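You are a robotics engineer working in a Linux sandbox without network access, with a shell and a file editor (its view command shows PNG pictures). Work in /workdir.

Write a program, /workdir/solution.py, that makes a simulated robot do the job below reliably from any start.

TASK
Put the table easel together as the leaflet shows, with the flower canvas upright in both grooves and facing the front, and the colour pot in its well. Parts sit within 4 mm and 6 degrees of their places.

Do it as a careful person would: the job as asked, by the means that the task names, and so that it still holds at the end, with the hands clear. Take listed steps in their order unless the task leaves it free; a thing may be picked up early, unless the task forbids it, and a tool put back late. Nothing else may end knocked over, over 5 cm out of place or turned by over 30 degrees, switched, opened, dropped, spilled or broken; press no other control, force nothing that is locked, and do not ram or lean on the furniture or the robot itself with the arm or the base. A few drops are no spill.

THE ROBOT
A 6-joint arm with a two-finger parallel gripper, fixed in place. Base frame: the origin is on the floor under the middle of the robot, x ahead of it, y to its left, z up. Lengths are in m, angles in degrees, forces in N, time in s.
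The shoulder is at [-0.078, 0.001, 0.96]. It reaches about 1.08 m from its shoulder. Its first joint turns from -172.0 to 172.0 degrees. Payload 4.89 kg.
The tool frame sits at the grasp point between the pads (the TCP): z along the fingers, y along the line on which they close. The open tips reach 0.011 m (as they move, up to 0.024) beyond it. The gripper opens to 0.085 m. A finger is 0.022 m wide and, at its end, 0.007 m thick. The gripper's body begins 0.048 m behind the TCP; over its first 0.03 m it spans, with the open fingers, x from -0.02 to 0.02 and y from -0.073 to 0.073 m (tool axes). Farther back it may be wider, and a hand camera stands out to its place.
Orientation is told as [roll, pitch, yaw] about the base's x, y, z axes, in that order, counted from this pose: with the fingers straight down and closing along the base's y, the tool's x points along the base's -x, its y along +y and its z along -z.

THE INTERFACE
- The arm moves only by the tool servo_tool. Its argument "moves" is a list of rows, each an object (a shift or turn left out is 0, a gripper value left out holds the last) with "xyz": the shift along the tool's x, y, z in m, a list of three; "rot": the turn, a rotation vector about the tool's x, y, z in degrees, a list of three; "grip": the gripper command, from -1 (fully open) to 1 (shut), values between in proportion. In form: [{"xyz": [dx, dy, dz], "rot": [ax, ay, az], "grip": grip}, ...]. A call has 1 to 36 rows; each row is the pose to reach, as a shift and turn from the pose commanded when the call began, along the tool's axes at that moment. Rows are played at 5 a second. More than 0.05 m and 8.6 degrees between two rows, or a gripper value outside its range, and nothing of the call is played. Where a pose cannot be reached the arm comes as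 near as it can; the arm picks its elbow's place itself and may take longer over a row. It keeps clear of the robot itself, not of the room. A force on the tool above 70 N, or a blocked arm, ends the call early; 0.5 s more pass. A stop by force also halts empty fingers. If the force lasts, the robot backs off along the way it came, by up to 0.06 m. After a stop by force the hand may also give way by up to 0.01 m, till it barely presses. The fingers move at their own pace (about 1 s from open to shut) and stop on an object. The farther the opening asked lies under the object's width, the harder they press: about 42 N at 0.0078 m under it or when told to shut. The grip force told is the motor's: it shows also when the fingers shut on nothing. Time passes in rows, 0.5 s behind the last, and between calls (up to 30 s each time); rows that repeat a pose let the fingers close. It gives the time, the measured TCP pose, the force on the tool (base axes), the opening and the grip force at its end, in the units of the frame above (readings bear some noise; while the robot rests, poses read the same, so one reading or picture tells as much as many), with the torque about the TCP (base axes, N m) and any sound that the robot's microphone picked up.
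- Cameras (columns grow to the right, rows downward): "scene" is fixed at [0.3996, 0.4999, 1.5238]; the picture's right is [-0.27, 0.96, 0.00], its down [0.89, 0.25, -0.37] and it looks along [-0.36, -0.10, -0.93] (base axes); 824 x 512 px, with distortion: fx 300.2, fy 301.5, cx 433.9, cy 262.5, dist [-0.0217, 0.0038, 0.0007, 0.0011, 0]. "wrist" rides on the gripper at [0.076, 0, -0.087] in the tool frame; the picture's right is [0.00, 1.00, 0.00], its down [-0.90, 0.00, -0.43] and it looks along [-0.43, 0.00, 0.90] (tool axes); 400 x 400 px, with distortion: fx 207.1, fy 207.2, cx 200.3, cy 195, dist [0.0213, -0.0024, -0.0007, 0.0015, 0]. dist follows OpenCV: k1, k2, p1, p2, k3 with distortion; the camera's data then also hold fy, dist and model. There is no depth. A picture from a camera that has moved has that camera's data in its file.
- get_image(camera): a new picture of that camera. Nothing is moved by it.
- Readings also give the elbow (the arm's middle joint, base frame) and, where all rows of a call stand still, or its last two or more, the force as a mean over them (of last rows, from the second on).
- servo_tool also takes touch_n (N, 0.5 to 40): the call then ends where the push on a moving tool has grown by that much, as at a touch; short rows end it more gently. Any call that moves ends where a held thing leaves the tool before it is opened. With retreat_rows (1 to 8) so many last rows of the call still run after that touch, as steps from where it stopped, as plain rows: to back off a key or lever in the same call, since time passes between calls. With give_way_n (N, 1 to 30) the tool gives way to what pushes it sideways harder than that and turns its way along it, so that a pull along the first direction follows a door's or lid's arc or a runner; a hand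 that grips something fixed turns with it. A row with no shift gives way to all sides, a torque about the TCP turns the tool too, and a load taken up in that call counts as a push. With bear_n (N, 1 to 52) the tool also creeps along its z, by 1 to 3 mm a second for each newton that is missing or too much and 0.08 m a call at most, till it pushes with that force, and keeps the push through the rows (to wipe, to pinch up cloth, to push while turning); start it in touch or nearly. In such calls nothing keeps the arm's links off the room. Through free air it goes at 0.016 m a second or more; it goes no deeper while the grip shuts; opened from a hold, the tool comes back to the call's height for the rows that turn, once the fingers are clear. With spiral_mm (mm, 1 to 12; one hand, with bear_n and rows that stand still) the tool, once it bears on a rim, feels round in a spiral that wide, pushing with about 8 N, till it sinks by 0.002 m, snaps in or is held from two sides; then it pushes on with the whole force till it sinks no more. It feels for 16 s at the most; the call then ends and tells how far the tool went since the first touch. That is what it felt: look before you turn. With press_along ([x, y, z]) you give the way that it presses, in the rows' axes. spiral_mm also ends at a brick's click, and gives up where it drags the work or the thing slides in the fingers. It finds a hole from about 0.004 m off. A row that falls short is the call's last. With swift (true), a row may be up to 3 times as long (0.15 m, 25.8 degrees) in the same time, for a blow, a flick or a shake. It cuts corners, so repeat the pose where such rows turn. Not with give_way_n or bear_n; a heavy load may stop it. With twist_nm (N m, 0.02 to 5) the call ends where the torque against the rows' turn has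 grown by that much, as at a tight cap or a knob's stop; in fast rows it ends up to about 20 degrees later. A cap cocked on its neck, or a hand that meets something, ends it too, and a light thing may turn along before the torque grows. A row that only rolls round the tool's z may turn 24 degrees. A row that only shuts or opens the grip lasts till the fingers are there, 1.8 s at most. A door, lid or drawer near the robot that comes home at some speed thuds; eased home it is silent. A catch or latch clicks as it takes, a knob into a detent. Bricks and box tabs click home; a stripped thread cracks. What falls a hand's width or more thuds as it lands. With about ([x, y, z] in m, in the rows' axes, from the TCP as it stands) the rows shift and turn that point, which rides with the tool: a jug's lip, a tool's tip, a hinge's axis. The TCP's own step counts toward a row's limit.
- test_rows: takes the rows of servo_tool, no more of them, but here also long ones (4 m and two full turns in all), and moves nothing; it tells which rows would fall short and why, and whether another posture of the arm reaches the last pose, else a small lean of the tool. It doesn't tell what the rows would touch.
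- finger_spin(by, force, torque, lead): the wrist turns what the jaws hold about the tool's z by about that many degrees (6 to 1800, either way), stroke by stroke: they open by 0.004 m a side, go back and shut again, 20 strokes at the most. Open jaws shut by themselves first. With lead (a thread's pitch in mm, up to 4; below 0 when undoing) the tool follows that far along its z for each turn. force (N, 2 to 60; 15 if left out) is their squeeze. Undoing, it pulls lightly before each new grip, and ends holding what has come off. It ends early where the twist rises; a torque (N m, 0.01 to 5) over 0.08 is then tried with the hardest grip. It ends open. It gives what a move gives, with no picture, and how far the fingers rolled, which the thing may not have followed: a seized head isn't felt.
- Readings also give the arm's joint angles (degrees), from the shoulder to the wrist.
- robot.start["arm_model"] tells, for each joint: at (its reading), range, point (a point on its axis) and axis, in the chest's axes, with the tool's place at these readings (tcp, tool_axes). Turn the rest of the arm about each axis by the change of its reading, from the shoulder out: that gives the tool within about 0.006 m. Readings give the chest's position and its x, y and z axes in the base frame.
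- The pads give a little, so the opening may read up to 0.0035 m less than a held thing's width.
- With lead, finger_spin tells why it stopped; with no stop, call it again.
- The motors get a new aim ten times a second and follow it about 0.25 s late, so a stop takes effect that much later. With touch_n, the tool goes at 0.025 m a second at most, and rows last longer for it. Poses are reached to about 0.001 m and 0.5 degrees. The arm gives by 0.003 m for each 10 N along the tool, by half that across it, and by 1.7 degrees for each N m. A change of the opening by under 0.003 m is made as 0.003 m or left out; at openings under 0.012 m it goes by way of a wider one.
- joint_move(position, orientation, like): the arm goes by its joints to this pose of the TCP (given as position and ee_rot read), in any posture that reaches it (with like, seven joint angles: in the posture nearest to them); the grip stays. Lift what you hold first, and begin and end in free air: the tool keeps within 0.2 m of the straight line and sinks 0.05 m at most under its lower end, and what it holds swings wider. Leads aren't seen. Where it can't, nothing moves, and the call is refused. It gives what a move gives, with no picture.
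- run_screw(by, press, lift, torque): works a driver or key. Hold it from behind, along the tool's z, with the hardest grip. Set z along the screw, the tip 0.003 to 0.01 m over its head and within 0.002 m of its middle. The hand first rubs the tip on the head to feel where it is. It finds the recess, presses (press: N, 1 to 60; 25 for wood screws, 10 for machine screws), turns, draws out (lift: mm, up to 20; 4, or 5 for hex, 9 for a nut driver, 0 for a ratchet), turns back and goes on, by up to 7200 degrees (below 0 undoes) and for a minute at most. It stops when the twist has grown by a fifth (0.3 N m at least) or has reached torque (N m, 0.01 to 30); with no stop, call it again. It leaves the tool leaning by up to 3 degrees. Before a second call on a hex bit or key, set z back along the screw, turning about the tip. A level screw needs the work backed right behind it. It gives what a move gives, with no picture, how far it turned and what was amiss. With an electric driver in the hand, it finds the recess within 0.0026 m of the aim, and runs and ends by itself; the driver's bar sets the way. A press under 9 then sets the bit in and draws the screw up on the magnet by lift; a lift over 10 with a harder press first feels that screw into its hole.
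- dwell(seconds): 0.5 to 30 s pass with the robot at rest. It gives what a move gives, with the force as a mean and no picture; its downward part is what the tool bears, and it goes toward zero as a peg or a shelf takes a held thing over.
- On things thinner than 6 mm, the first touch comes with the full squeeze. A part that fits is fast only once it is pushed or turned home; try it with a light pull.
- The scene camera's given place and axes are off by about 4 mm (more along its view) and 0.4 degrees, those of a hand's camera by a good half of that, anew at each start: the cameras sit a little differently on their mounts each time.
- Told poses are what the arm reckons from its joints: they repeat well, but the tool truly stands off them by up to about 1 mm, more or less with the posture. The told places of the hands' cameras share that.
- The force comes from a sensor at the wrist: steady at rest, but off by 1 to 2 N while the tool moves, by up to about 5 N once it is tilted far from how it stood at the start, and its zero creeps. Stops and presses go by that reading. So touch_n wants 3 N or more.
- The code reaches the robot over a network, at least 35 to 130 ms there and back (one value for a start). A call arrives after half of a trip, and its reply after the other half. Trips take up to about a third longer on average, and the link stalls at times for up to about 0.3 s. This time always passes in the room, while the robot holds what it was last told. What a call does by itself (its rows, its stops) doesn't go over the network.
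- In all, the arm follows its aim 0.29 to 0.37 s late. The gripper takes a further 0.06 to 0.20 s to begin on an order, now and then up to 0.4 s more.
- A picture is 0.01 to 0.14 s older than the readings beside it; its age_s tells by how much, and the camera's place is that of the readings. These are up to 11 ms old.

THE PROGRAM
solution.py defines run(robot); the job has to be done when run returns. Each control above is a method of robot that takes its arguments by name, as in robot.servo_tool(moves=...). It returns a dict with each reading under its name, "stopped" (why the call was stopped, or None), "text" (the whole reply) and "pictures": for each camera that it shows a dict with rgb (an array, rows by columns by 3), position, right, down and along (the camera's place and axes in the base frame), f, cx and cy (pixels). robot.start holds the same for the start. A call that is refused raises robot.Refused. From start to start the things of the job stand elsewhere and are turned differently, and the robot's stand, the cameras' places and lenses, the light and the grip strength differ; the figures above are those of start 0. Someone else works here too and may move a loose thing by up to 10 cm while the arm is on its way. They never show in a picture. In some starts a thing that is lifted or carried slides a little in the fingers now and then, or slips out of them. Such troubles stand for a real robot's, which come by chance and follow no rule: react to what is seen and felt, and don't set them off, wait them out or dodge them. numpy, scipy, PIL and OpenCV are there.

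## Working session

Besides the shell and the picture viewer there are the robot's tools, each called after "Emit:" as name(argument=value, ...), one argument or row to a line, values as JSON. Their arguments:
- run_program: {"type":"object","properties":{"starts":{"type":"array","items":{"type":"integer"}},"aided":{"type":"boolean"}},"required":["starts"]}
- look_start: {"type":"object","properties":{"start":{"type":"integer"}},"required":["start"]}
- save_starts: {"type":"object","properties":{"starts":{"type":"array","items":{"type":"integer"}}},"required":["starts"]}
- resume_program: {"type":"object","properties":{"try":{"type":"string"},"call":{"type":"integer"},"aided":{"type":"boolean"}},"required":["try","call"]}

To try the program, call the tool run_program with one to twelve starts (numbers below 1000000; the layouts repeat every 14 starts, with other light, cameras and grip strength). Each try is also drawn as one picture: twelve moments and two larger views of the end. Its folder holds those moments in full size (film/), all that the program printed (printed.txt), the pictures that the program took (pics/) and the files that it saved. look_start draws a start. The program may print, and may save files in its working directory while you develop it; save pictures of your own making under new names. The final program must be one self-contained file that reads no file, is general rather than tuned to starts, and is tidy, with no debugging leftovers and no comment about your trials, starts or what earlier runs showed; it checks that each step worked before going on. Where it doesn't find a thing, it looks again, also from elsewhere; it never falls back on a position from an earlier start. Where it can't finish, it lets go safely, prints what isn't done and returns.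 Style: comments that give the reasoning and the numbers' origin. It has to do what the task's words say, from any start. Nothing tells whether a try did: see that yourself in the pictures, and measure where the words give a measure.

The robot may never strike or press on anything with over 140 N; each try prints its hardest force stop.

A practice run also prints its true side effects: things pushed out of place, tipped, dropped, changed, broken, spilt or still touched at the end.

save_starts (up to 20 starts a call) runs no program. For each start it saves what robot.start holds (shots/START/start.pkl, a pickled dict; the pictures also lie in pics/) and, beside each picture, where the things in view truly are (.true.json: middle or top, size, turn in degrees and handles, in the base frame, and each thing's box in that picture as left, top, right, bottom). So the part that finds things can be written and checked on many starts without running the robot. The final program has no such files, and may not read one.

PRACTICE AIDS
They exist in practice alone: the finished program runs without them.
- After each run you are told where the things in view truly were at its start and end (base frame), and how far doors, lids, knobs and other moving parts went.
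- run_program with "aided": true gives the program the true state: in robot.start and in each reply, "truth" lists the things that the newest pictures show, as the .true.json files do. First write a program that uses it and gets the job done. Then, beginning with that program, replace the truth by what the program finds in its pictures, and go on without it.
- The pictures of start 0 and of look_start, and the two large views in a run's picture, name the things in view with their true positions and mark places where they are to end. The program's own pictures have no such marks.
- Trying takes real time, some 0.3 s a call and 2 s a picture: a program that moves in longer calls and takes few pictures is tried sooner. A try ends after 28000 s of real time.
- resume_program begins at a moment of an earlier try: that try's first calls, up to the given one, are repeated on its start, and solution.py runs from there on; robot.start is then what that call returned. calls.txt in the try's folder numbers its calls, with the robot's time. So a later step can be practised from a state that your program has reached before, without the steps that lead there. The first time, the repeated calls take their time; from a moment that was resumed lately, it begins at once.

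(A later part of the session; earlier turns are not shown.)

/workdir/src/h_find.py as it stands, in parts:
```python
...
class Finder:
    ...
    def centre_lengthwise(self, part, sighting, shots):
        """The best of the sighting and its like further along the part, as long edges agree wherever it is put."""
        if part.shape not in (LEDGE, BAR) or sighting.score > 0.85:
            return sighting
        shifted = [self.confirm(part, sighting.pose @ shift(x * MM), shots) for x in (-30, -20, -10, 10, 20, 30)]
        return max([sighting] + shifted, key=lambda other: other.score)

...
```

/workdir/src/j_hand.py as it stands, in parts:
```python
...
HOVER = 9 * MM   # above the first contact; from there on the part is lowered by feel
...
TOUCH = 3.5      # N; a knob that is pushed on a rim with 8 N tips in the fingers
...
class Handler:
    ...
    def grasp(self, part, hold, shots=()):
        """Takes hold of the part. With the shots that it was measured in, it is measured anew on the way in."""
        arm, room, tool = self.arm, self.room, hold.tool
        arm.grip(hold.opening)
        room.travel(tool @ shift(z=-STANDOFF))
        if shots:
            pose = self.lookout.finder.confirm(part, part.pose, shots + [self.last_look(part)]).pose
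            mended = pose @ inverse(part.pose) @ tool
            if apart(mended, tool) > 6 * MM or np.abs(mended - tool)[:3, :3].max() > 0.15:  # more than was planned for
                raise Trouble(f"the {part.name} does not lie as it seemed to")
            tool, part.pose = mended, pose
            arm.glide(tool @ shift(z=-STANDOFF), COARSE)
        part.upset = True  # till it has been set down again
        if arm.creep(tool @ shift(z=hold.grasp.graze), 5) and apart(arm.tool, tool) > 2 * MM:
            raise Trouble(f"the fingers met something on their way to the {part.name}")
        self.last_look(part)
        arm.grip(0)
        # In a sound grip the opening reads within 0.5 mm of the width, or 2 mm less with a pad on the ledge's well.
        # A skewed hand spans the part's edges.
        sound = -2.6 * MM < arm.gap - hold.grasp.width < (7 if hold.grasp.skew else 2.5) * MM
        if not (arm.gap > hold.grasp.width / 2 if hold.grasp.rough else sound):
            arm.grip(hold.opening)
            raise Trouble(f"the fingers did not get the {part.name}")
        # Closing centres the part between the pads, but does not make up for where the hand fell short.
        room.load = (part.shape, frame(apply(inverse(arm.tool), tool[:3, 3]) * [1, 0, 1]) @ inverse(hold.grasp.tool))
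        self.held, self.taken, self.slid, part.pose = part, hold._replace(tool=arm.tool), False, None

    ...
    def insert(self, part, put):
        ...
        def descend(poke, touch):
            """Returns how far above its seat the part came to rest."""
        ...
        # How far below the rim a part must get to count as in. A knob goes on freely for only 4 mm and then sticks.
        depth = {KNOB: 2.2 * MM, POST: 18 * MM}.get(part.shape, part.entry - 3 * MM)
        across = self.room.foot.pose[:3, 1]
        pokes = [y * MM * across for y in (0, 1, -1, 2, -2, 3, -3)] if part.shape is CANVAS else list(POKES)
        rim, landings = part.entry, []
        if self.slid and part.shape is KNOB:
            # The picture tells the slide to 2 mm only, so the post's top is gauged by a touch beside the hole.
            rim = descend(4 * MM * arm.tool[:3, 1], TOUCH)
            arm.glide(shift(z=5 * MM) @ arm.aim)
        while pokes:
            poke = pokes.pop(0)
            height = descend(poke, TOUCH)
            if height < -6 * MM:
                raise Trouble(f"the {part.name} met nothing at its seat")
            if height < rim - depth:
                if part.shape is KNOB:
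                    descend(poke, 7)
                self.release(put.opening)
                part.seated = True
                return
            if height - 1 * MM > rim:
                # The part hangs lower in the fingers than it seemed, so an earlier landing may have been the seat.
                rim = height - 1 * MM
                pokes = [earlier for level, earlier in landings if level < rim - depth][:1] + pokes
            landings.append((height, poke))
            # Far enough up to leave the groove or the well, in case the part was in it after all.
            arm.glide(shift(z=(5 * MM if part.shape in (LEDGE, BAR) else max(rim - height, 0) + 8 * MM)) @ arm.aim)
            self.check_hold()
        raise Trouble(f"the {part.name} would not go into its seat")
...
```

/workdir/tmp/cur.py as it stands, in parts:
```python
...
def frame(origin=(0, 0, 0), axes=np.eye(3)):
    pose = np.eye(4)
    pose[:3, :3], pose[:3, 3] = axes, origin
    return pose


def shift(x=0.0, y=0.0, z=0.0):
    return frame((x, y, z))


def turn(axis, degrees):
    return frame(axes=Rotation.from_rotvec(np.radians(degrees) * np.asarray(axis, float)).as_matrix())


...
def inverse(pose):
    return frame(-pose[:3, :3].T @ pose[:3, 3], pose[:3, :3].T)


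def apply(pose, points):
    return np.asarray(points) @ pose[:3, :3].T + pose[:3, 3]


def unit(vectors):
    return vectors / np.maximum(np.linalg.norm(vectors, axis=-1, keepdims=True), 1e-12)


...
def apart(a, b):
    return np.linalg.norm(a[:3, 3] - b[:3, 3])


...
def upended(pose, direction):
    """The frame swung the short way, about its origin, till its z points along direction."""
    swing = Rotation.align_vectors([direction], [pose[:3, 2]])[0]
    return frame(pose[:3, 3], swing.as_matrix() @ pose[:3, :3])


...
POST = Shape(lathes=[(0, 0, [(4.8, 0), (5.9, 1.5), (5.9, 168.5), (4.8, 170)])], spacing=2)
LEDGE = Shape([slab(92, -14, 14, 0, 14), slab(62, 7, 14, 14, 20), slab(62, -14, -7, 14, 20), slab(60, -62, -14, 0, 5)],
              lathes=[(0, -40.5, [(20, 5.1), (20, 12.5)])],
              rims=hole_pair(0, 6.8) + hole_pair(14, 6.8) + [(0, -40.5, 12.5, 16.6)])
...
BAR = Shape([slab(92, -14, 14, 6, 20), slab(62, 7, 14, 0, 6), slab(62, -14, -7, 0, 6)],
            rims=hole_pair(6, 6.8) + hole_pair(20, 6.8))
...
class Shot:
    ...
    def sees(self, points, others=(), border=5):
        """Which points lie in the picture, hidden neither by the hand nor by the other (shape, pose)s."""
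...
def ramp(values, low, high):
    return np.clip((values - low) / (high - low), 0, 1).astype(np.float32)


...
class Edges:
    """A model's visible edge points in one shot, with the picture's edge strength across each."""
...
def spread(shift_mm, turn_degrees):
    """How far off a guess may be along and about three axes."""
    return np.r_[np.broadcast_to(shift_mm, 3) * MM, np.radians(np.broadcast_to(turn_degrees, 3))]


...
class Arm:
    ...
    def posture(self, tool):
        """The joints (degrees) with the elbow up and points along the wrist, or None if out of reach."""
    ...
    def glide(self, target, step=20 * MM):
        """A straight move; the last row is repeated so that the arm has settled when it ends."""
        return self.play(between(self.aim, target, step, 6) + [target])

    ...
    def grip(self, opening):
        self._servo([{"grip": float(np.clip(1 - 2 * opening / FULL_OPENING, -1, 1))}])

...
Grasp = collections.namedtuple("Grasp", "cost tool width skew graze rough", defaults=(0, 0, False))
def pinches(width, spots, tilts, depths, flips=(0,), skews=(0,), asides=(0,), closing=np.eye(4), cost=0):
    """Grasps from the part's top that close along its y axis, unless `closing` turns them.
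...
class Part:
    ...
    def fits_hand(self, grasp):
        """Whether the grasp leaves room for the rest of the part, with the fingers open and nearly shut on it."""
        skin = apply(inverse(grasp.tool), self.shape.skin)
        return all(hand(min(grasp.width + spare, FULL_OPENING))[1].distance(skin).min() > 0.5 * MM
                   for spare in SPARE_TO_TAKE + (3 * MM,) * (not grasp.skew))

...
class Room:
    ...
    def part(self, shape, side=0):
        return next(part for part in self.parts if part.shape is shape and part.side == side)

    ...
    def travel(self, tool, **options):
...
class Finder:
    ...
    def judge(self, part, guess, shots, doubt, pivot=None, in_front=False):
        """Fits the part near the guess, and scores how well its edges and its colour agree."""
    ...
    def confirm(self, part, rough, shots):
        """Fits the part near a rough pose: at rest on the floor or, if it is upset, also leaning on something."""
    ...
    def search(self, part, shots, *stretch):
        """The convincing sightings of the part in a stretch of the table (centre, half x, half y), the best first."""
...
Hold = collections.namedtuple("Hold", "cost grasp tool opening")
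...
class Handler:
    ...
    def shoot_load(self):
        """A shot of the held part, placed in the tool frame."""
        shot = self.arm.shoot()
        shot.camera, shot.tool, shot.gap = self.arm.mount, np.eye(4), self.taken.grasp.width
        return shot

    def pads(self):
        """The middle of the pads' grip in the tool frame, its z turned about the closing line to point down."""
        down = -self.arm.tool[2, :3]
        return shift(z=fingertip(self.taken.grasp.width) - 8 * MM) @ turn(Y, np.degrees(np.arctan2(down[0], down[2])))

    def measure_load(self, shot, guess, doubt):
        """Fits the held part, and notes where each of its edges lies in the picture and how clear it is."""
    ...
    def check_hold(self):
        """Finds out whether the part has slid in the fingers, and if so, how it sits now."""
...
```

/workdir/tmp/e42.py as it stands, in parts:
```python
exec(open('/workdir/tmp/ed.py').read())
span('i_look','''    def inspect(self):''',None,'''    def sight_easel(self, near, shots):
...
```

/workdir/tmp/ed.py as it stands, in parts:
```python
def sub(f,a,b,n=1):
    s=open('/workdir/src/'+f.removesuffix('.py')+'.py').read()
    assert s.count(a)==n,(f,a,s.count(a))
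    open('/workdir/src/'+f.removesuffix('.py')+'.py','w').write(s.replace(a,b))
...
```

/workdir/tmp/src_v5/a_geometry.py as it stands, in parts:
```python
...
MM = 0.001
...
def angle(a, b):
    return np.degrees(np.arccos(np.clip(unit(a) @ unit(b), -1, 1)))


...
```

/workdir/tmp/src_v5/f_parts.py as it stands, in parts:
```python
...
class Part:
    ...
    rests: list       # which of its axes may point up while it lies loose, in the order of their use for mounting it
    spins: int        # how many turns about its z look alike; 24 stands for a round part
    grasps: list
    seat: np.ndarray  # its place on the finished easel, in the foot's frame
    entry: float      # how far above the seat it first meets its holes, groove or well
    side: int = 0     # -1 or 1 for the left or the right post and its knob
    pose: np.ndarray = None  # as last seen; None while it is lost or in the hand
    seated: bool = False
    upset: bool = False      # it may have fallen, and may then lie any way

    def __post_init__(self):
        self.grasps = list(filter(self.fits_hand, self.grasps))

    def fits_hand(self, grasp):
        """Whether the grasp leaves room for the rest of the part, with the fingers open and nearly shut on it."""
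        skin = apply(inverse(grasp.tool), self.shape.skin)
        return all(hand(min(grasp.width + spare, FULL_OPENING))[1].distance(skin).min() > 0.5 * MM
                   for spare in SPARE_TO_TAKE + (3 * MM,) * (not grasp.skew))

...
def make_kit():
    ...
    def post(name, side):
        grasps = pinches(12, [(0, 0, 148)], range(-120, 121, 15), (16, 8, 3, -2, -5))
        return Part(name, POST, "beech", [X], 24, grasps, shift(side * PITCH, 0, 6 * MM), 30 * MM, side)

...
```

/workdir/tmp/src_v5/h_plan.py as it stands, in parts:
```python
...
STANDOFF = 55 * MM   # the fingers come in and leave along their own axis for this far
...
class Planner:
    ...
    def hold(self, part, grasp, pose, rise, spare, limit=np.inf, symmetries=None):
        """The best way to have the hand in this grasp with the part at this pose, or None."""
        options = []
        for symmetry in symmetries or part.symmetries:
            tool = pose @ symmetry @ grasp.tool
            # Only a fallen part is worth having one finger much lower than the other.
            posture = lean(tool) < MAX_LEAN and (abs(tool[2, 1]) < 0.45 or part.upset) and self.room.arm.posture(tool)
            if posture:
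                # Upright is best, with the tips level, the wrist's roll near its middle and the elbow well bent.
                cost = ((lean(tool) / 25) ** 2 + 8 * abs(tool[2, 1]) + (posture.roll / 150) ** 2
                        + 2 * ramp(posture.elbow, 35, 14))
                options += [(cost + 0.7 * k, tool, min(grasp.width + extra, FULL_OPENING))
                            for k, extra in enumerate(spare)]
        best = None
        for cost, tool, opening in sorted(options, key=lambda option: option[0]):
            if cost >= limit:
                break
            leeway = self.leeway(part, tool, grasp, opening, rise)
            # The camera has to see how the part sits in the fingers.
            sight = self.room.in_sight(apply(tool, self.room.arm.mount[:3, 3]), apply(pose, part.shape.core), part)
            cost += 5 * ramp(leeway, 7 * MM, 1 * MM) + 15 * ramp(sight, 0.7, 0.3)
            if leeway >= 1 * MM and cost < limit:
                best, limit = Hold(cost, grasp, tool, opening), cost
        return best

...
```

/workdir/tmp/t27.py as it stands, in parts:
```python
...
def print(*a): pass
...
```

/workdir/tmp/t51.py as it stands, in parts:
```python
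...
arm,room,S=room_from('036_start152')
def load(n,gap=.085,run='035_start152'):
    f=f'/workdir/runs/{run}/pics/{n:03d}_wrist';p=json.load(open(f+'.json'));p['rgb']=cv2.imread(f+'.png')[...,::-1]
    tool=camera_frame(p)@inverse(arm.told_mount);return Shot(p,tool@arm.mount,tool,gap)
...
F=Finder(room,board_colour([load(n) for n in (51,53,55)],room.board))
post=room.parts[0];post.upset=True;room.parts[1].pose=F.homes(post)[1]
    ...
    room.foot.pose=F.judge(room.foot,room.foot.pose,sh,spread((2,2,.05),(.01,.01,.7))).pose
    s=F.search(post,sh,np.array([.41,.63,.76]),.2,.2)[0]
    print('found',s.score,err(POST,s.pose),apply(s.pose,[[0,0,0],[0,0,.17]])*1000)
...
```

```bash
cd /workdir && python3 - <<'E'
s=open('tmp/t51.py').read()
s=s.replace("s=F.search(post,sh,np.array([.41,.63,.76]),.2,.2)[0]","""sh+=[load(n) for n in (73,75,78,80)]
    c=[]
    for x in (.415,.425,.435):
      for y in (.615,.622,.629):
        g=upended(frame([x,y,.772]),unit(np.array([-1,0,.2])))@shift(z=-.085)
        c.append(F.judge(post,g,sh,spread(5,4)))
    s=max(c,key=lambda s:s.score);s=F.judge(post,s.pose,sh,spread(2,1))
    for k in sh: print('one',F.judge(post,s.pose,[k],spread(.3,.2)).score)""")
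open('tmp/t51.py','w').write(s)
E
python3 tmp/t51.py 2>&1 | grep -v "^     judge right post"
```

```text
     judge foot [62.8 69.5 85.6 83.4] [19.5 41.3 45.1 31.6] at [494.5 588.6 766.5] tilt 0.0 yaw -0.2
one 0.7308959321939572
one 0.7185362028874106
one 0.7156539364608524
one 0.6814522012970566
one 0.6159600994972112
one 0.7198587727344752
one 0.39651686532692587
one 0.5999653487596905
found 0.38638918487263574 at [420.6 621.9 771.6] tilt 77.6 yaw 0.1 [[503.5 625.4 753.4]
 [337.7 618.5 789.9]]
confirmed 0.2737674105316245 at [420.1 621.1 773.3] tilt 76.8 yaw 0.2 [[502.8 624.8 753.9]
 [337.4 617.4 792.7]]
tool [357.9 614.3 805. ] 34.61198895689506 [[ 0.8 -0.   0.5]
 [-0.1 -1.   0.2]
 [ 0.5 -0.2 -0.8]]
ends in hand [[ 95.5   1.2 120.8]
 [-24.1   0.3  -0. ]]
104 tip rel. hole [-5.2 -5.1 29.7] tilt 2.1 tool lean 42.6
109 tip rel. hole [-6.7 -5.  18.3] tilt 2.4 tool lean 42.2
112 tip rel. hole [-7.9 -5.2 18.5] tilt 2.4 tool lean 42.2
116 tip rel. hole [-3.7 -5.3 18.3] tilt 2.2 tool lean 42.5
119 tip rel. hole [-5.9 -6.5 18.8] tilt 2.2 tool lean 42.5
124 tip rel. hole [-1.6  2.   9. ] tilt 2.1 tool lean 42.6
127 tip rel. hole [-1.  -0.3  8.7] tilt 2.4 tool lean 42.3
131 tip rel. hole [-1.4  2.3  8.8] tilt 2.4 tool lean 42.3
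134 tip rel. hole [-5.2 -1.1  8.7] tilt 2.4 tool lean 42.3
137 tip rel. hole [-4.7  1.6  9. ] tilt 2.4 tool lean 42.3
141 tip rel. hole [ 0.2 -1.1  8.9] tilt 2.4 tool lean 42.3
144 tip rel. hole [0.3 1.9 8.4] tilt 2.2 tool lean 42.4
147 tip rel. hole [-9.6 -6.6 11.7] tilt 2.7 tool lean 42.3
151 tip rel. hole [-12.5  -6.8  10.3] tilt 2.4 tool lean 42.5
```

```bash
cd /workdir && cat > tmp/t52.py <<'E'
__name__='x'
exec(open('/workdir/tmp/t51.py').read())
pose,room.foot.pose=pickle.load(open('/workdir/tmp/p152.pkl','rb'))
class L: finder=F
H=Handler(arm,room,L)
cur=[99]
def shoot():
    s=load(cur[0],.012);arm.tool=s.tool;return s
arm.shoot=shoot;arm.gap=.012
t=shoot().tool;ih=inverse(t)@pose
H.held=post;H.taken=Hold(0,Grasp(0,inverse(ih),.012,0),t,.038);room.load=(POST,ih)
real=note
def note(*a):
    if a[0]=='hold': real(*a)
def show(): print(cur[0],'ends in hand',apply(H.in_hand,[[0,0,0],[0,0,.17]]).ravel()*1000)
show();H.measure_load(H.shoot_load(),H.in_hand,spread((.5,.3,.5),(.3,.5,.5)));show()
for cur[0] in (102,104,109,112,116,119,124,127,131,134,137,141,144,147,151):
    shoot();H.check_hold();show()
E
python3 tmp/t52.py
```

```text
99 ends in hand [ 95.5   1.2 120.8 -24.1   0.3  -0. ]
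99 ends in hand [ 95.2   0.8 121.5 -23.9   0.2   0.2]
     hold  0.03 px still 0.87 [ 0.7  0.  -1.8  0.4 -0.8  0.3]
102 ends in hand [ 95.2   0.8 121.5 -23.9   0.2   0.2]
     hold  0.01 px still 0.83 [-0.1 -0.  -0.2  0.   0.2  0.4]
104 ends in hand [ 95.2   0.8 121.5 -23.9   0.2   0.2]
     hold  0.01 px still 0.81 [ 1.4  0.   0.2  0.  -0.2  0.2]
109 ends in hand [ 95.2   0.8 121.5 -23.9   0.2   0.2]
     hold  0.02 px still 0.81 [ 0.9  0.   0.2  0.  -0.   0.1]
112 ends in hand [ 95.2   0.8 121.5 -23.9   0.2   0.2]
     hold  0.03 px still 0.80 [ 1.6  0.   0.   0.  -0.2  0.2]
116 ends in hand [ 95.2   0.8 121.5 -23.9   0.2   0.2]
     hold  0.04 px still 0.79 [ 1.5  0.1 -0.1  0.1  0.   0. ]
119 ends in hand [ 95.2   0.8 121.5 -23.9   0.2   0.2]
     hold SLID 0.24 px still 0.56 [ 2.6 -0.2 -3.   0.6  0.3  0. ]
124 ends in hand [ 95.9  -0.5 121.  -23.8   0.1   0.3]
     hold  0.00 px still 0.97 [-0.6 -0.  -0.  -0.   0.1 -0. ]
127 ends in hand [ 95.9  -0.5 121.  -23.8   0.1   0.3]
     hold  0.00 px still 0.99 [ 0.3 -0.   0.  -0.   0.   0. ]
131 ends in hand [ 95.9  -0.5 121.  -23.8   0.1   0.3]
     hold  0.01 px still 0.97 [ 0.5  0.   0.2 -0.  -0.1 -0.1]
134 ends in hand [ 95.9  -0.5 121.  -23.8   0.1   0.3]
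     hold  0.01 px still 0.97 [ 0.7  0.   0.  -0.  -0.1 -0.1]
137 ends in hand [ 95.9  -0.5 121.  -23.8   0.1   0.3]
     hold SLID 0.11 px still 0.86 [ 1.8 -0.   0.3 -0.3 -0.3  0.2]
141 ends in hand [ 96.9   0.2 120.2 -22.2  -0.   -1.1]
     hold SLID 0.46 px still 0.14 [-4.2 -0.2  0.6  1.3 -0.4 -0.1]
144 ends in hand [ 91.8  -3.1 125.3 -26.4   0.3   3.2]
     hold SLID 0.15 px still 0.84 [-2.1  0.   0.  -0.5 -0.5  0.1]
147 ends in hand [ 86.   -1.9 130.5 -30.8   0.1   6.9]
     hold  0.02 px still 0.91 [ 0.2  0.1  0.5 -0.1 -0.1  0.1]
151 ends in hand [ 86.   -1.9 130.5 -30.8   0.1   6.9]
```

```bash
cd /workdir && cat > tmp/t53.py <<'E'
__name__='x'
exec(open('/workdir/tmp/t51.py').read())
pose,room.foot.pose=pickle.load(open('/workdir/tmp/p152.pkl','rb'))
class L: finder=F
H=Handler(arm,room,L)
def shoot():
    s=load(99,.012);arm.tool=s.tool;return s
arm.shoot=shoot;arm.gap=.012
t=shoot().tool;ih=inverse(t)@pose
H.held=post;H.taken=Hold(0,Grasp(0,inverse(ih),.012,0),t,.038)
def note(*a): pass
for d in (-15,-10,-5,0,5,10,15):
  for sx in (.5,7):
    room.load=(POST,ih@shift(z=d*MM));H.measure_load(H.shoot_load(),H.in_hand,spread((sx,.3,.5),(.3,.5,.5)))
    print(d,sx,apply(inverse(ih)@H.in_hand,[[0,0,0],[0,0,.17]]).ravel()*1000)
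# how much of the post the camera sees in each grasp
s=H.shoot_load()
for tilt in range(-120,121,15):
    g=pinches(12,[(0,0,148)],[tilt],[8])
    if g:
        P=inverse(g[0].tool);e=Edges(s,POST,P,[],2)
        print(tilt,post.fits_hand(g[0]),'seen %.2f'%s.sees(apply(P,POST.core)).mean(),'edge weight %.0f'%e.weight.sum(),'tip seen',s.sees(P[None,:3,3]),'view %.0f'%angle(s.eye-P[:3,3],P[:3,2]))
E
python3 tmp/t53.py; grep -n "def upended" -A8 src/a_geometry.py; grep -n "def in_sight" -A10 src/g_room.py
```

```text
-15 0.5 [ -0.2   0.7 -15.1  -0.1   0.1 154.9]
-15 7 [ -4.4   1.5  -6.2  -2.1   0.7 163.8]
-10 0.5 [ -0.3   0.7 -10.1  -0.    0.1 159.9]
-10 7 [ -1.4   0.8  -0.4  -2.2   0.7 169.6]
-5 0.5 [ -2.6   1.1  -4.8   0.    0.1 165.2]
-5 7 [ -0.9   0.6  -0.4  -1.1   0.4 169.6]
0 0.5 [ -0.5   0.5  -0.3  -0.    0.1 169.7]
0 7 [ -0.6   0.5  -0.4   0.1   0.1 169.6]
5 0.5 [  0.    0.4   4.9  -0.    0.1 174.9]
5 7 [ -0.3   0.5  -0.3   1.3  -0.2 169.7]
10 0.5 [ -0.5   0.5  10.    0.    0.1 180. ]
10 7 [ -1.1   0.7  12.9  -0.6   0.3 182.9]
15 0.5 [ -0.    0.4  14.9  -0.    0.1 184.9]
15 7 [ -0.9   0.6  17.7  -0.6   0.3 187.7]
-120 True seen 0.73 edge weight 99 tip seen [False] view 60
-105 True seen 0.72 edge weight 99 tip seen [False] view 59
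-90 True seen 0.74 edge weight 107 tip seen [False] view 55
-75 True seen 0.82 edge weight 119 tip seen [False] view 50
-60 True seen 1.00 edge weight 147 tip seen [ True] view 44
-45 True seen 1.00 edge weight 149 tip seen [ True] view 37
-30 True seen 1.00 edge weight 136 tip seen [ True] view 30
-15 True seen 1.00 edge weight 110 tip seen [ True] view 24
0 True seen 1.00 edge weight 84 tip seen [ True] view 17
15 True seen 1.00 edge weight 66 tip seen [ True] view 10
30 True seen 1.00 edge weight 46 tip seen [ True] view 3
45 True seen 1.00 edge weight 58 tip seen [ True] view 4
60 True seen 1.00 edge weight 85 tip seen [ True] view 11
75 True seen 0.93 edge weight 88 tip seen [False] view 18
90 True seen 0.58 edge weight 61 tip seen [False] view 25
105 True seen 0.49 edge weight 42 tip seen [False] view 32
120 True seen 0.42 edge weight 17 tip seen [False] view 39
88:def upended(pose, direction):
89-    """The frame swung the short way, about its origin, till its z points along direction."""
90-    swing = Rotation.align_vectors([direction], [pose[:3, 2]])[0]
91-    return frame(pose[:3, 3], swing.as_matrix() @ pose[:3, :3])
92-
93-
94-# ----------------------------------------------------------------------------
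95-# Solid models, which serve both to find things in pictures and to keep clear of them
96-# ----------------------------------------------------------------------------
95:    def in_sight(self, eye, points, *without):
96-        """The share of the points that nothing hides from the eye."""
97-        hidden = [shape.hides(apply(inverse(pose), points), apply(inverse(pose), eye), -0.7 * MM)
98-                  for shape, pose in self.things(*without)]
99-        return 1 - np.any(hidden, axis=0).mean()
100-
101-    def reachable(self, tool):
102-        """The posture for this tool pose, if there is one that keeps the wrist off everything."""
103-        posture = self.arm.posture(tool)
104-        if posture is None or min(self.gap(posture.links), self.floor_gap(posture.links)) < LINK_RADIUS + 10 * MM:
105-            return None
```

```bash
cd /workdir && cat > tmp/t54.py <<'E'
__name__='x'
exec(open('/workdir/tmp/t51.py').read())
pose,room.foot.pose=pickle.load(open('/workdir/tmp/p152.pkl','rb'))
class L: finder=F
H=Handler(arm,room,L);cur=[99]
def shoot():
    s=load(cur[0],.012);arm.tool=s.tool;return s
arm.shoot=shoot;arm.gap=.012
t=shoot().tool;ih=inverse(t)@pose
H.held=post;H.taken=Hold(0,Grasp(0,inverse(ih),.012,0),t,.038)
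def note(*a): pass
print('swing refit')
for cur[0] in (102,104,109,116,124,134,141,151,157,164,174):
    out=[]
    for w in (-4,-2,0,2,4):
        shoot();P=H.pads();g=P@turn(Y,w)@inverse(P)@ih;room.load=(POST,g)
        H.measure_load(H.shoot_load(),g,spread(.3,(.7,2.5,.3)));out.append(((inverse(P)@H.in_hand)[:3,3]-(inverse(P)@ih)[:3,3])[[0,2]][int(cur[0]==102)]*1000)
    print(cur[0],np.array(out))
print('lengthwise')
for ns in ((83,85,87,90),(73,75,78,80),(83,85,87,90,94)):
    sh=[load(n,.085 if n<94 else .038) for n in ns]
    for d in (-15,-10,-5,0,5,10,15):
        s=F.confirm(post,pose@shift(z=d*MM),sh);print(ns[0],len(ns),d,'%.3f'%s.score,apply(inverse(pose)@s.pose,[[0,0,0],[0,0,.17]]).ravel()*1000)
E
python3 tmp/t54.py
```

```text
swing refit
102 [3.4 1.1 1.  0.9 0.8]
104 [-0.8 -0.7 -0.6 -0.5 -0.4]
109 [-0.3 -0.2 -0.1  5.4  5.5]
116 [0.2 0.2 0.3 0.3 0.4]
124 [0.2 0.2 0.3 0.3 7.7]
134 [2.9 0.7 3.  3.  3.1]
141 [-1.2  1.8  1.8  1.9  1.9]
151 [-16.7 -15.1 -14.3 -14.1  -2.9]
157 [-14.9 -14.7  -8.7 -14.3  -7.6]
164 [-16.2 -16.  -13.    6.    1.5]
174 [-15.9 -15.7 -15.6 -12.  -11.6]
lengthwise
83 4 -15 0.516 [  3.5   0.5 -18.1   2.7   1.2 151.9]
83 4 -10 0.543 [  2.6   0.5 -11.1   2.1   1.4 158.9]
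83 4 -5 0.571 [  0.3   0.6  -1.   -2.2   1.3 169. ]
83 4 0 0.594 [  0.4   0.4  -1.3  -3.3   1.8 168.7]
83 4 5 0.586 [  0.4   0.3  -1.3  -3.9   2.1 168.6]
83 4 10 0.553 [  0.6   0.3   1.9  -4.8   2.2 171.8]
83 4 15 0.432 [ -0.6   0.5  14.3  -3.    1.6 184.3]
73 4 -15 0.368 [  2.2 -12.2  -6.8 -36.1 -10.5 158.8]
73 4 -10 0.364 [  2.2 -12.2  -6.6 -36.2 -10.5 159. ]
73 4 -5 0.366 [  2.1 -12.1  -6.4 -36.2 -10.5 159.2]
73 4 0 0.344 [  0.4   0.2  -0.8  -1.4   0.  169.2]
73 4 5 0.329 [  0.4   0.2   1.7  -1.4  -0.  171.7]
73 4 10 0.281 [ -1.7   2.5   7.    0.8  -0.7 177. ]
73 4 15 0.236 [  0.5   0.2  16.3  -1.4  -0.2 186.3]
83 5 -15 0.392 [  1.4  -0.2 -15.4   2.    0.5 154.6]
83 5 -10 0.401 [  1.7   0.   -8.6   1.9   0.5 161.4]
83 5 -5 0.475 [  0.2   0.4  -0.8  -2.2   0.3 169.2]
83 5 0 0.453 [  0.2   0.3  -0.6  -2.1   0.8 169.3]
83 5 5 0.451 [  0.2   0.3  -0.5  -2.1   0.8 169.5]
83 5 10 0.430 [ -0.2   0.5   1.3  -3.9   0.5 171.3]
83 5 15 0.352 [ -1.7   0.5  13.9  -2.9   0.1 183.9]
```

```bash
cd /workdir && cp -r src tmp/src_v5b && cat > tmp/e1.py <<'E'
exec(open('/workdir/tmp/ed.py').read())
sub('h_find.py','''        if part.shape not in (LEDGE, BAR) or sighting.score > 0.85:
            return sighting
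        shifted = [self.confirm(part, sighting.pose @ shift(x * MM), shots) for x in (-30, -20, -10, 10, 20, 30)]
''','''        along = X if part.shape in (LEDGE, BAR) else Z if part.shape is POST and part.upset else None
        if along is None or sighting.score > 0.85:
            return sighting
        shifted = [self.confirm(part, sighting.pose @ frame(by * MM * along), shots)
                   for by in (-30, -20, -10, 10, 20, 30)]
''')
sub('f_parts.py','''        grasps = pinches(12, [(0, 0, 148)], range(-120, 121, 15), (16, 8, 3, -2, -5))
''','''        tilts = [tilt for tilt in range(-120, 121, 15) if tilt not in (30, 45)]  # at these the camera sees it end-on
        grasps = pinches(12, [(0, 0, 148)], tilts, (16, 8, 3, -2, -5))
''')
sub('f_parts.py','''    upset: bool = False      # it may have fallen, and may then lie any way
''','''    upset: bool = False      # it may have fallen, and may then lie any way
    tried: list = dataclasses.field(default_factory=list)  # the tool poses in which the hand has gone for it
''')
sub('h_plan.py','''                        + 2 * ramp(posture.elbow, 35, 14))
''','''                        + 2 * ramp(posture.elbow, 35, 14))
                # If the part is still where a like hold has been tried, that one may well fail again.
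                cost += 2.5 * sum(apart(tool, earlier) < 20 * MM and np.abs(tool - earlier).max() < 0.5
                                  for earlier in part.tried)
''')
sub('j_hand.py','''        arm.grip(hold.opening)
        room.travel(tool @ shift(z=-STANDOFF))
        if shots:
''','''        part.tried.append(tool)
        arm.grip(hold.opening)
        room.travel(tool @ shift(z=-STANDOFF))
        if shots:
''')
sub('j_hand.py','''            arm.glide(shift(z=5 * MM) @ arm.aim)
        while pokes:
''','''            arm.glide(shift(z=5 * MM) @ arm.aim)
        if part.shape is POST and angle((self.taken.tool @ self.in_hand)[:3, 2], Z) > 10:
            # The pictures hardly tell how far a post that was taken lying sticks out. A touch before its socket does.
            arm.glide(shift(z=10 * MM) @ arm.aim)
            longer = descend(-18 * MM * across, TOUCH) - rim
            arm.glide(shift(z=HOVER) @ arm.aim)
            # What was wrong in its length may have been put down to a swing: a quarter of a degree for each mm.
            self.measure_load(self.shoot_load(), self.in_hand @ shift(z=-longer),
                              spread(0.3, (0.7, 0.3 + abs(longer) / MM / 4, 0.3)))
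            # Hanging 3 degrees askew it sticks this far in, and would lift the foot. Once let go, it slides home.
            depth = 10 * MM
        while pokes:
''')
E
cat tmp/ed.py; python3 tmp/e1.py && python3 build.py dev '{"right post":1,"left post":1}'
```

```text
def sub(f,a,b,n=1):
    s=open('/workdir/src/'+f.removesuffix('.py')+'.py').read()
    assert s.count(a)==n,(f,a,s.count(a))
    open('/workdir/src/'+f.removesuffix('.py')+'.py','w').write(s.replace(a,b))
def span(f,a,b,new):
    s=open('/workdir/src/'+f.removesuffix('.py')+'.py').read();i=s.index(a);j=s.index(b,i) if b else len(s)
    open('/workdir/src/'+f.removesuffix('.py')+'.py','w').write(s[:i]+new+s[j:])
2174 lines
```

Emit:
run_program(
  starts=[300,301,302,303,304,305,306,307],
)

```text
start 300: the program ran to its end; ended at 1162 s after 464 calls; force stops 0; side effects: none; picture: runs/037_start300/film.png
truly, at the start (base frame, m): easel post middle [0.305, 0.577, 0.834], turned 0.0 degrees; post knob middle [0.145, 0.469, 0.752], turned 100.0 degrees; easel post middle [0.235, 0.577, 0.834], turned 0.0 degrees; post knob middle [0.3, 0.467, 0.763], turned -169.0 degrees; easel ledge middle [0.263, 0.372, 0.759], turned 173.0 degrees; flower canvas middle [0.735, 0.552, 0.794], turned -90.0 degrees; clamp bar middle [0.695, 0.397, 0.759], turned 0.0 degrees; sealed colour pot middle [0.495, 0.397, 0.769], turned 0.0 degrees
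truly, at the end (base frame, m): easel post middle [0.423, 0.547, 0.84], turned -11.0 degrees; post knob middle [0.423, 0.547, 0.925], turned 162.0 degrees; easel post middle [0.567, 0.547, 0.84], turned -9.0 degrees; post knob middle [0.567, 0.546, 0.925], turned -94.0 degrees; easel ledge middle [0.495, 0.523, 0.795], turned 0.0 degrees; flower canvas middle [0.495, 0.547, 0.844], turned 0.0 degrees; clamp bar middle [0.496, 0.548, 0.893], turned 0.0 degrees; sealed colour pot middle [0.496, 0.507, 0.81], turned 61.0 degrees; easel foot middle [0.495, 0.539, 0.767], turned 0.0 degrees; easel work board middle [0.495, 0.487, 0.759], turned 0.0 degrees; painting shirt middle [0.436, 0.835, 0.776], its own corners (two of the hem, then the upper outer ends) [[0.44, 0.756, 0.745], [0.432, 0.828, 0.745], [0.534, 0.884, 0.745], [0.359, 0.78, 0.745]], the middle of its top edge [0.459, 0.919, 0.749], 21% lying open; washing tub middle [0.445, 0.832, 0.782], turned 0.0 degrees
truly, parts that move: white kit box right back ear turns from 90 (shut) to 0 (open) degrees: 0 at the start, 0 to 0 on the way, 0 at the end; white kit box right lid wing turns from 90 (shut) to 0 (open) degrees: 0 at the start, 0 to 0 on the way, 0 at the end; white kit box right front ear turns from 90 (shut) to 0 (open) degrees: -0 at the start, -0 to -0 on the way, -0 at the end; white kit box right side turns from 90 (shut) to 0 (open) degrees: 0 at the start, 0 to 0 on the way, 0 at the end
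Trouble: dropped.
Trouble: dropped.
Trouble: the left knob would not go into its seat.
The easel is together.

start 301: the program ran to its end; ended at 524 s after 185 calls; force stops 0; side effects: none; picture: runs/037_start301/film.png
truly, at the start (base frame, m): easel post middle [0.305, 0.577, 0.834], turned 0.0 degrees; post knob middle [0.171, 0.406, 0.763], turned -36.0 degrees; easel post middle [0.235, 0.577, 0.834], turned 0.0 degrees; post knob middle [0.294, 0.54, 0.763], turned -14.0 degrees; easel ledge middle [0.295, 0.393, 0.759], turned 0.0 degrees; flower canvas middle [0.735, 0.552, 0.794], turned -90.0 degrees; clamp bar middle [0.749, 0.395, 0.759], turned 35.0 degrees; sealed colour pot middle [0.499, 0.379, 0.769], turned 16.0 degrees; easel work board middle [0.495, 0.487, 0.759], turned 0.0 degrees
truly, at the end (base frame, m): easel post middle [0.541, 0.594, 0.769], turned -88.0 degrees; post knob middle [0.171, 0.406, 0.763], turned -36.0 degrees; easel post middle [0.235, 0.577, 0.834], turned 0.0 degrees; post knob middle [0.294, 0.54, 0.763], turned -14.0 degrees; easel ledge middle [0.295, 0.393, 0.759], turned 0.0 degrees; flower canvas middle [0.735, 0.552, 0.794], turned -90.0 degrees; clamp bar middle [0.749, 0.395, 0.759], turned 35.0 degrees; sealed colour pot middle [0.499, 0.379, 0.769], turned 16.0 degrees; easel foot middle [0.495, 0.54, 0.767], turned 0.0 degrees; easel work board middle [0.495, 0.487, 0.759], turned 0.0 degrees; painting shirt middle [0.436, 0.835, 0.776], its own corners (two of the hem, then the upper outer ends) [[0.44, 0.756, 0.745], [0.432, 0.828, 0.745], [0.534, 0.884, 0.745], [0.359, 0.78, 0.745]], the middle of its top edge [0.459, 0.919, 0.749], 21% lying open; washing tub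 middle [0.445, 0.832, 0.782], turned 0.0 degrees
Trouble: dropped.
Trouble: the fingers did not get the right post.
Trouble: the right post does not lie as it seemed to.
Trouble: the right post is no longer where it was.
Trouble: the right post does not lie as it seemed to.
Trouble: the right post is no longer where it was.
Not done: the easel lacks its right post, left post, ledge, canvas, clamp bar, right knob, left knob, colour pot.

start 302: the program ran to its end; ended at 1056 s after 409 calls; force stops 0; side effects: none; picture: runs/037_start302/film.png
truly, at the start (base frame, m): easel post middle [0.355, 0.577, 0.834], turned 0.0 degrees; post knob middle [0.182, 0.561, 0.754], turned 11.0 degrees; easel post middle [0.285, 0.577, 0.834], turned 0.0 degrees; post knob middle [0.467, 0.664, 0.752], turned -178.0 degrees; easel ledge middle [0.373, 0.368, 0.759], turned -159.0 degrees; flower canvas middle [0.785, 0.552, 0.794], turned -90.0 degrees; clamp bar middle [0.848, 0.417, 0.759], turned 28.0 degrees; sealed colour pot middle [0.527, 0.404, 0.769], turned 36.0 degrees
truly, at the end (base frame, m): easel post middle [0.617, 0.547, 0.84], turned 108.0 degrees; post knob middle [0.617, 0.547, 0.925], turned 57.0 degrees; easel post middle [0.473, 0.547, 0.84], turned 39.0 degrees; post knob middle [0.473, 0.548, 0.925], turned 24.0 degrees; easel ledge middle [0.545, 0.523, 0.795], turned 0.0 degrees; flower canvas middle [0.545, 0.548, 0.844], turned 0.0 degrees; clamp bar middle [0.546, 0.548, 0.893], turned 0.0 degrees; sealed colour pot middle [0.546, 0.507, 0.81], turned 97.0 degrees; easel foot middle [0.545, 0.54, 0.767], turned 0.0 degrees; easel work board middle [0.545, 0.487, 0.759], turned 0.0 degrees
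Trouble: dropped.
Trouble: dropped.
The easel is together.

start 303: the program ran to its end; ended at 1548 s after 544 calls; force stops 0; side effects: none; picture: runs/037_start303/film.png
truly, at the start (base frame, m): easel post middle [0.405, 0.627, 0.834], turned 0.0 degrees; post knob middle [0.267, 0.521, 0.763], turned -18.0 degrees; easel post middle [0.335, 0.627, 0.834], turned 0.0 degrees; post knob middle [0.487, 0.708, 0.752], turned 7.0 degrees; easel ledge middle [0.395, 0.443, 0.759], turned 0.0 degrees; flower canvas middle [0.835, 0.602, 0.794], turned -90.0 degrees; clamp bar middle [0.795, 0.447, 0.759], turned 0.0 degrees; sealed colour pot middle [0.595, 0.447, 0.769], turned 0.0 degrees
truly, at the end (base frame, m): easel post middle [0.667, 0.597, 0.84], turned -11.0 degrees; post knob middle [0.666, 0.596, 0.925], turned 12.0 degrees; easel post middle [0.523, 0.597, 0.84], turned -45.0 degrees; post knob middle [0.522, 0.597, 0.925], turned 83.0 degrees; easel ledge middle [0.595, 0.572, 0.795], turned 0.0 degrees; flower canvas middle [0.594, 0.596, 0.844], turned 0.0 degrees; clamp bar middle [0.595, 0.596, 0.893], turned 0.0 degrees; sealed colour pot middle [0.595, 0.556, 0.81], turned 60.0 degrees; easel foot middle [0.595, 0.589, 0.767], turned 0.0 degrees; easel work board middle [0.595, 0.537, 0.759], turned 0.0 degrees; painting shirt middle [0.536, 0.885, 0.776], its own corners (two of the hem, then the upper outer ends) [[0.54, 0.806, 0.745], [0.532, 0.878, 0.745], [0.634, 0.934, 0.745], [0.459, 0.83, 0.745]], the middle of its top edge [0.559, 0.969, 0.749], 21% lying open; washing tub middle [0.545, 0.882, 0.782], turned 0.0 degrees
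Trouble: dropped.
Trouble: the right post is not to be found.
Trouble: dropped.
The easel is together.

start 304: the program ran to its end; ended at 1001 s after 333 calls; force stops 0; side effects: none; picture: runs/037_start304/film.png
truly, at the start (base frame, m): easel post middle [0.355, 0.677, 0.834], turned 0.0 degrees; post knob middle [0.166, 0.644, 0.754], turned -109.0 degrees; easel post middle [0.285, 0.677, 0.834], turned 0.0 degrees; post knob middle [0.347, 0.575, 0.763], turned -155.0 degrees; easel ledge middle [0.345, 0.493, 0.759], turned 0.0 degrees; flower canvas middle [0.785, 0.652, 0.794], turned -90.0 degrees; clamp bar middle [0.841, 0.495, 0.759], turned 21.0 degrees; sealed colour pot middle [0.532, 0.503, 0.769], turned -77.0 degrees
truly, at the end (base frame, m): easel post middle [0.596, 0.634, 0.86], turned -12.0 degrees; post knob middle [0.166, 0.644, 0.754], turned -109.0 degrees; easel post middle [0.285, 0.677, 0.834], turned 0.0 degrees; post knob middle [0.347, 0.575, 0.763], turned -155.0 degrees; easel ledge middle [0.345, 0.493, 0.759], turned 0.0 degrees; flower canvas middle [0.785, 0.652, 0.794], turned -90.0 degrees; clamp bar middle [0.841, 0.495, 0.759], turned 21.0 degrees; sealed colour pot middle [0.532, 0.503, 0.769], turned -77.0 degrees; easel foot middle [0.545, 0.639, 0.767], turned 0.0 degrees; easel work board middle [0.545, 0.587, 0.759], turned 0.0 degrees; painting shirt middle [0.486, 0.935, 0.776], its own corners (two of the hem, then the upper outer ends) [[0.49, 0.856, 0.745], [0.482, 0.928, 0.745], [0.584, 0.984, 0.745], [0.409, 0.88, 0.745]], the middle of its top edge [0.509, 1.019, 0.749], 21% lying open
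Trouble: dropped.
Trouble: the right post is not to be found.
Trouble: the fingers did not get the right post.
Trouble: no grasp gets the right post to its seat.
Trouble: no grasp gets the right post to its seat.
Trouble: the fingers did not get the right post.
Trouble: the fingers did not get the right post.
Not done: the easel lacks its right post, left post, ledge, canvas, clamp bar, right knob, left knob, colour pot.

start 305: the program ran to its end; ended at 2195 s after 683 calls; force stops 0; side effects: none; picture: runs/037_start305/film.png
truly, at the start (base frame, m): easel post middle [0.355, 0.627, 0.834], turned 0.0 degrees; post knob middle [0.263, 0.673, 0.763], turned 171.0 degrees; easel post middle [0.285, 0.627, 0.834], turned 0.0 degrees; post knob middle [0.318, 0.582, 0.763], turned -80.0 degrees; easel ledge middle [0.345, 0.443, 0.759], turned 0.0 degrees; flower canvas middle [0.785, 0.602, 0.794], turned -90.0 degrees; clamp bar middle [0.836, 0.449, 0.759], turned -32.0 degrees; sealed colour pot middle [0.555, 0.449, 0.769], turned 74.0 degrees
truly, at the end (base frame, m): easel post middle [0.617, 0.597, 0.84], turned -139.0 degrees; post knob middle [0.263, 0.673, 0.763], turned 171.0 degrees; easel post middle [0.421, 0.746, 0.746], turned 90.0 degrees; post knob middle [0.318, 0.582, 0.763], turned -80.0 degrees; easel ledge middle [0.345, 0.443, 0.759], turned 0.0 degrees; flower canvas middle [0.785, 0.602, 0.794], turned -90.0 degrees; clamp bar middle [0.836, 0.449, 0.759], turned -32.0 degrees; sealed colour pot middle [0.555, 0.449, 0.769], turned 74.0 degrees; easel foot middle [0.545, 0.589, 0.767], turned 0.0 degrees; easel work board middle [0.545, 0.537, 0.759], turned 0.0 degrees; painting shirt middle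 [0.486, 0.885, 0.776], its own corners (two of the hem, then the upper outer ends) [[0.49, 0.806, 0.745], [0.482, 0.878, 0.745], [0.584, 0.934, 0.745], [0.409, 0.83, 0.745]], the middle of its top edge [0.509, 0.969, 0.749], 21% lying open; washing tub middle [0.495, 0.882, 0.782], turned 0.0 degrees
truly, parts that move: white kit box right lid wing turns from 90 (shut) to 0 (open) degrees: 0 at the start, 0 to 0 on the way, 0 at the end; white kit box lid turns from 90 (shut) to 0 (open) degrees: 0 at the start, 0 to 0 on the way, 0 at the end
Trouble: dropped.
Trouble: dropped.
Trouble: the left post is not to be found.
Trouble: the left post is not to be found.
Trouble: the left post is not to be found.
Trouble: the left post is not to be found.
Trouble: the left post is not to be found.
Trouble: the left post is not to be found.
Trouble: the left post is not to be found.
Trouble: the left post is not to be found.
Trouble: the left post is not to be found.
Trouble: the left post is not to be found.
Trouble: the left post is not to be found.
Not done: the easel lacks its left post, ledge, canvas, clamp bar, right knob, left knob, colour pot.

start 306: the program ran to its end; ended at 919 s after 291 calls; force stops 0; side effects: none; picture: runs/037_start306/film.png
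truly, at the start (base frame, m): easel post middle [0.305, 0.627, 0.834], turned 0.0 degrees; post knob middle [0.213, 0.59, 0.763], turned 92.0 degrees; easel post middle [0.235, 0.627, 0.834], turned 0.0 degrees; post knob middle [0.499, 0.718, 0.754], turned 75.0 degrees; easel ledge middle [0.302, 0.401, 0.759], turned 16.0 degrees; flower canvas middle [0.735, 0.602, 0.794], turned -90.0 degrees; clamp bar middle [0.782, 0.469, 0.759], turned 11.0 degrees; sealed colour pot middle [0.495, 0.447, 0.769], turned 0.0 degrees
truly, at the end (base frame, m): easel post middle [0.567, 0.597, 0.84], turned -52.0 degrees; post knob middle [0.213, 0.59, 0.763], turned 92.0 degrees; easel post middle [0.422, 0.713, 0.746], turned -96.0 degrees; post knob middle [0.499, 0.725, 0.754], turned 69.0 degrees; easel ledge middle [0.302, 0.401, 0.759], turned 16.0 degrees; flower canvas middle [0.735, 0.602, 0.794], turned -90.0 degrees; clamp bar middle [0.782, 0.469, 0.759], turned 11.0 degrees; sealed colour pot middle [0.495, 0.447, 0.769], turned 0.0 degrees; easel foot middle [0.495, 0.59, 0.767], turned 0.0 degrees; easel work board middle [0.495, 0.537, 0.759], turned 0.0 degrees; painting shirt middle [0.436, 0.885, 0.776], its own corners (two of the hem, then the upper outer ends) [[0.44, 0.806, 0.745], [0.432, 0.878, 0.745], [0.534, 0.934, 0.745], [0.359, 0.83, 0.745]], the middle of its top edge [0.459, 0.969, 0.749], 21% lying open; washing tub middle [0.445, 0.882, 0.782], turned 0.0 degrees
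Trouble: dropped.
Trouble: dropped.
Trouble: the left post is no longer where it was.
Trouble: the left post is no longer where it was.
Trouble: no grasp gets the left post to its seat.
Trouble: no grasp gets the left post to its seat.
Trouble: no grasp gets the left post to its seat.
Not done: the easel lacks its left post, ledge, canvas, clamp bar, right knob, left knob, colour pot.

start 307: the program ran to its end; ended at 918 s after 293 calls; force stops 0; side effects: none; picture: runs/037_start307/film.png
truly, at the start (base frame, m): easel post middle [0.482, 0.617, 0.834], turned -45.0 degrees; post knob middle [0.313, 0.708, 0.754], turned -163.0 degrees; easel post middle [0.433, 0.666, 0.834], turned -45.0 degrees; post knob middle [0.578, 0.646, 0.754], turned -173.0 degrees; easel ledge middle [0.36, 0.464, 0.759], turned 124.0 degrees; flower canvas middle [0.769, 0.295, 0.794], turned -135.0 degrees; clamp bar middle [0.864, 0.27, 0.759], turned 53.0 degrees; sealed colour pot middle [0.489, 0.355, 0.769], turned -45.0 degrees; easel work board middle [0.553, 0.419, 0.759], turned -45.0 degrees; easel foot middle [0.59, 0.456, 0.767], turned -45.0 degrees
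truly, at the end (base frame, m): easel post middle [0.646, 0.41, 0.84], turned -54.0 degrees; post knob middle [0.313, 0.708, 0.754], turned -163.0 degrees; easel post middle [0.477, 0.489, 0.777], turned -146.0 degrees; post knob middle [0.578, 0.646, 0.754], turned -173.0 degrees; easel ledge middle [0.36, 0.464, 0.759], turned 124.0 degrees; flower canvas middle [0.769, 0.295, 0.794], turned -135.0 degrees; clamp bar middle [0.864, 0.27, 0.759], turned 53.0 degrees; sealed colour pot middle [0.489, 0.355, 0.769], turned -45.0 degrees; easel foot middle [0.59, 0.456, 0.767], turned -45.0 degrees; easel work board middle [0.553, 0.419, 0.759], turned -45.0 degrees
Trouble: dropped.
Trouble: dropped.
Trouble: the left post is no longer where it was.
Trouble: the left post is no longer where it was.
Trouble: the left post is no longer where it was.
Trouble: the left post is no longer where it was.
Trouble: the left post is no longer where it was.
Not done: the easel lacks its left post, ledge, canvas, clamp bar, right knob, left knob, colour pot.
```

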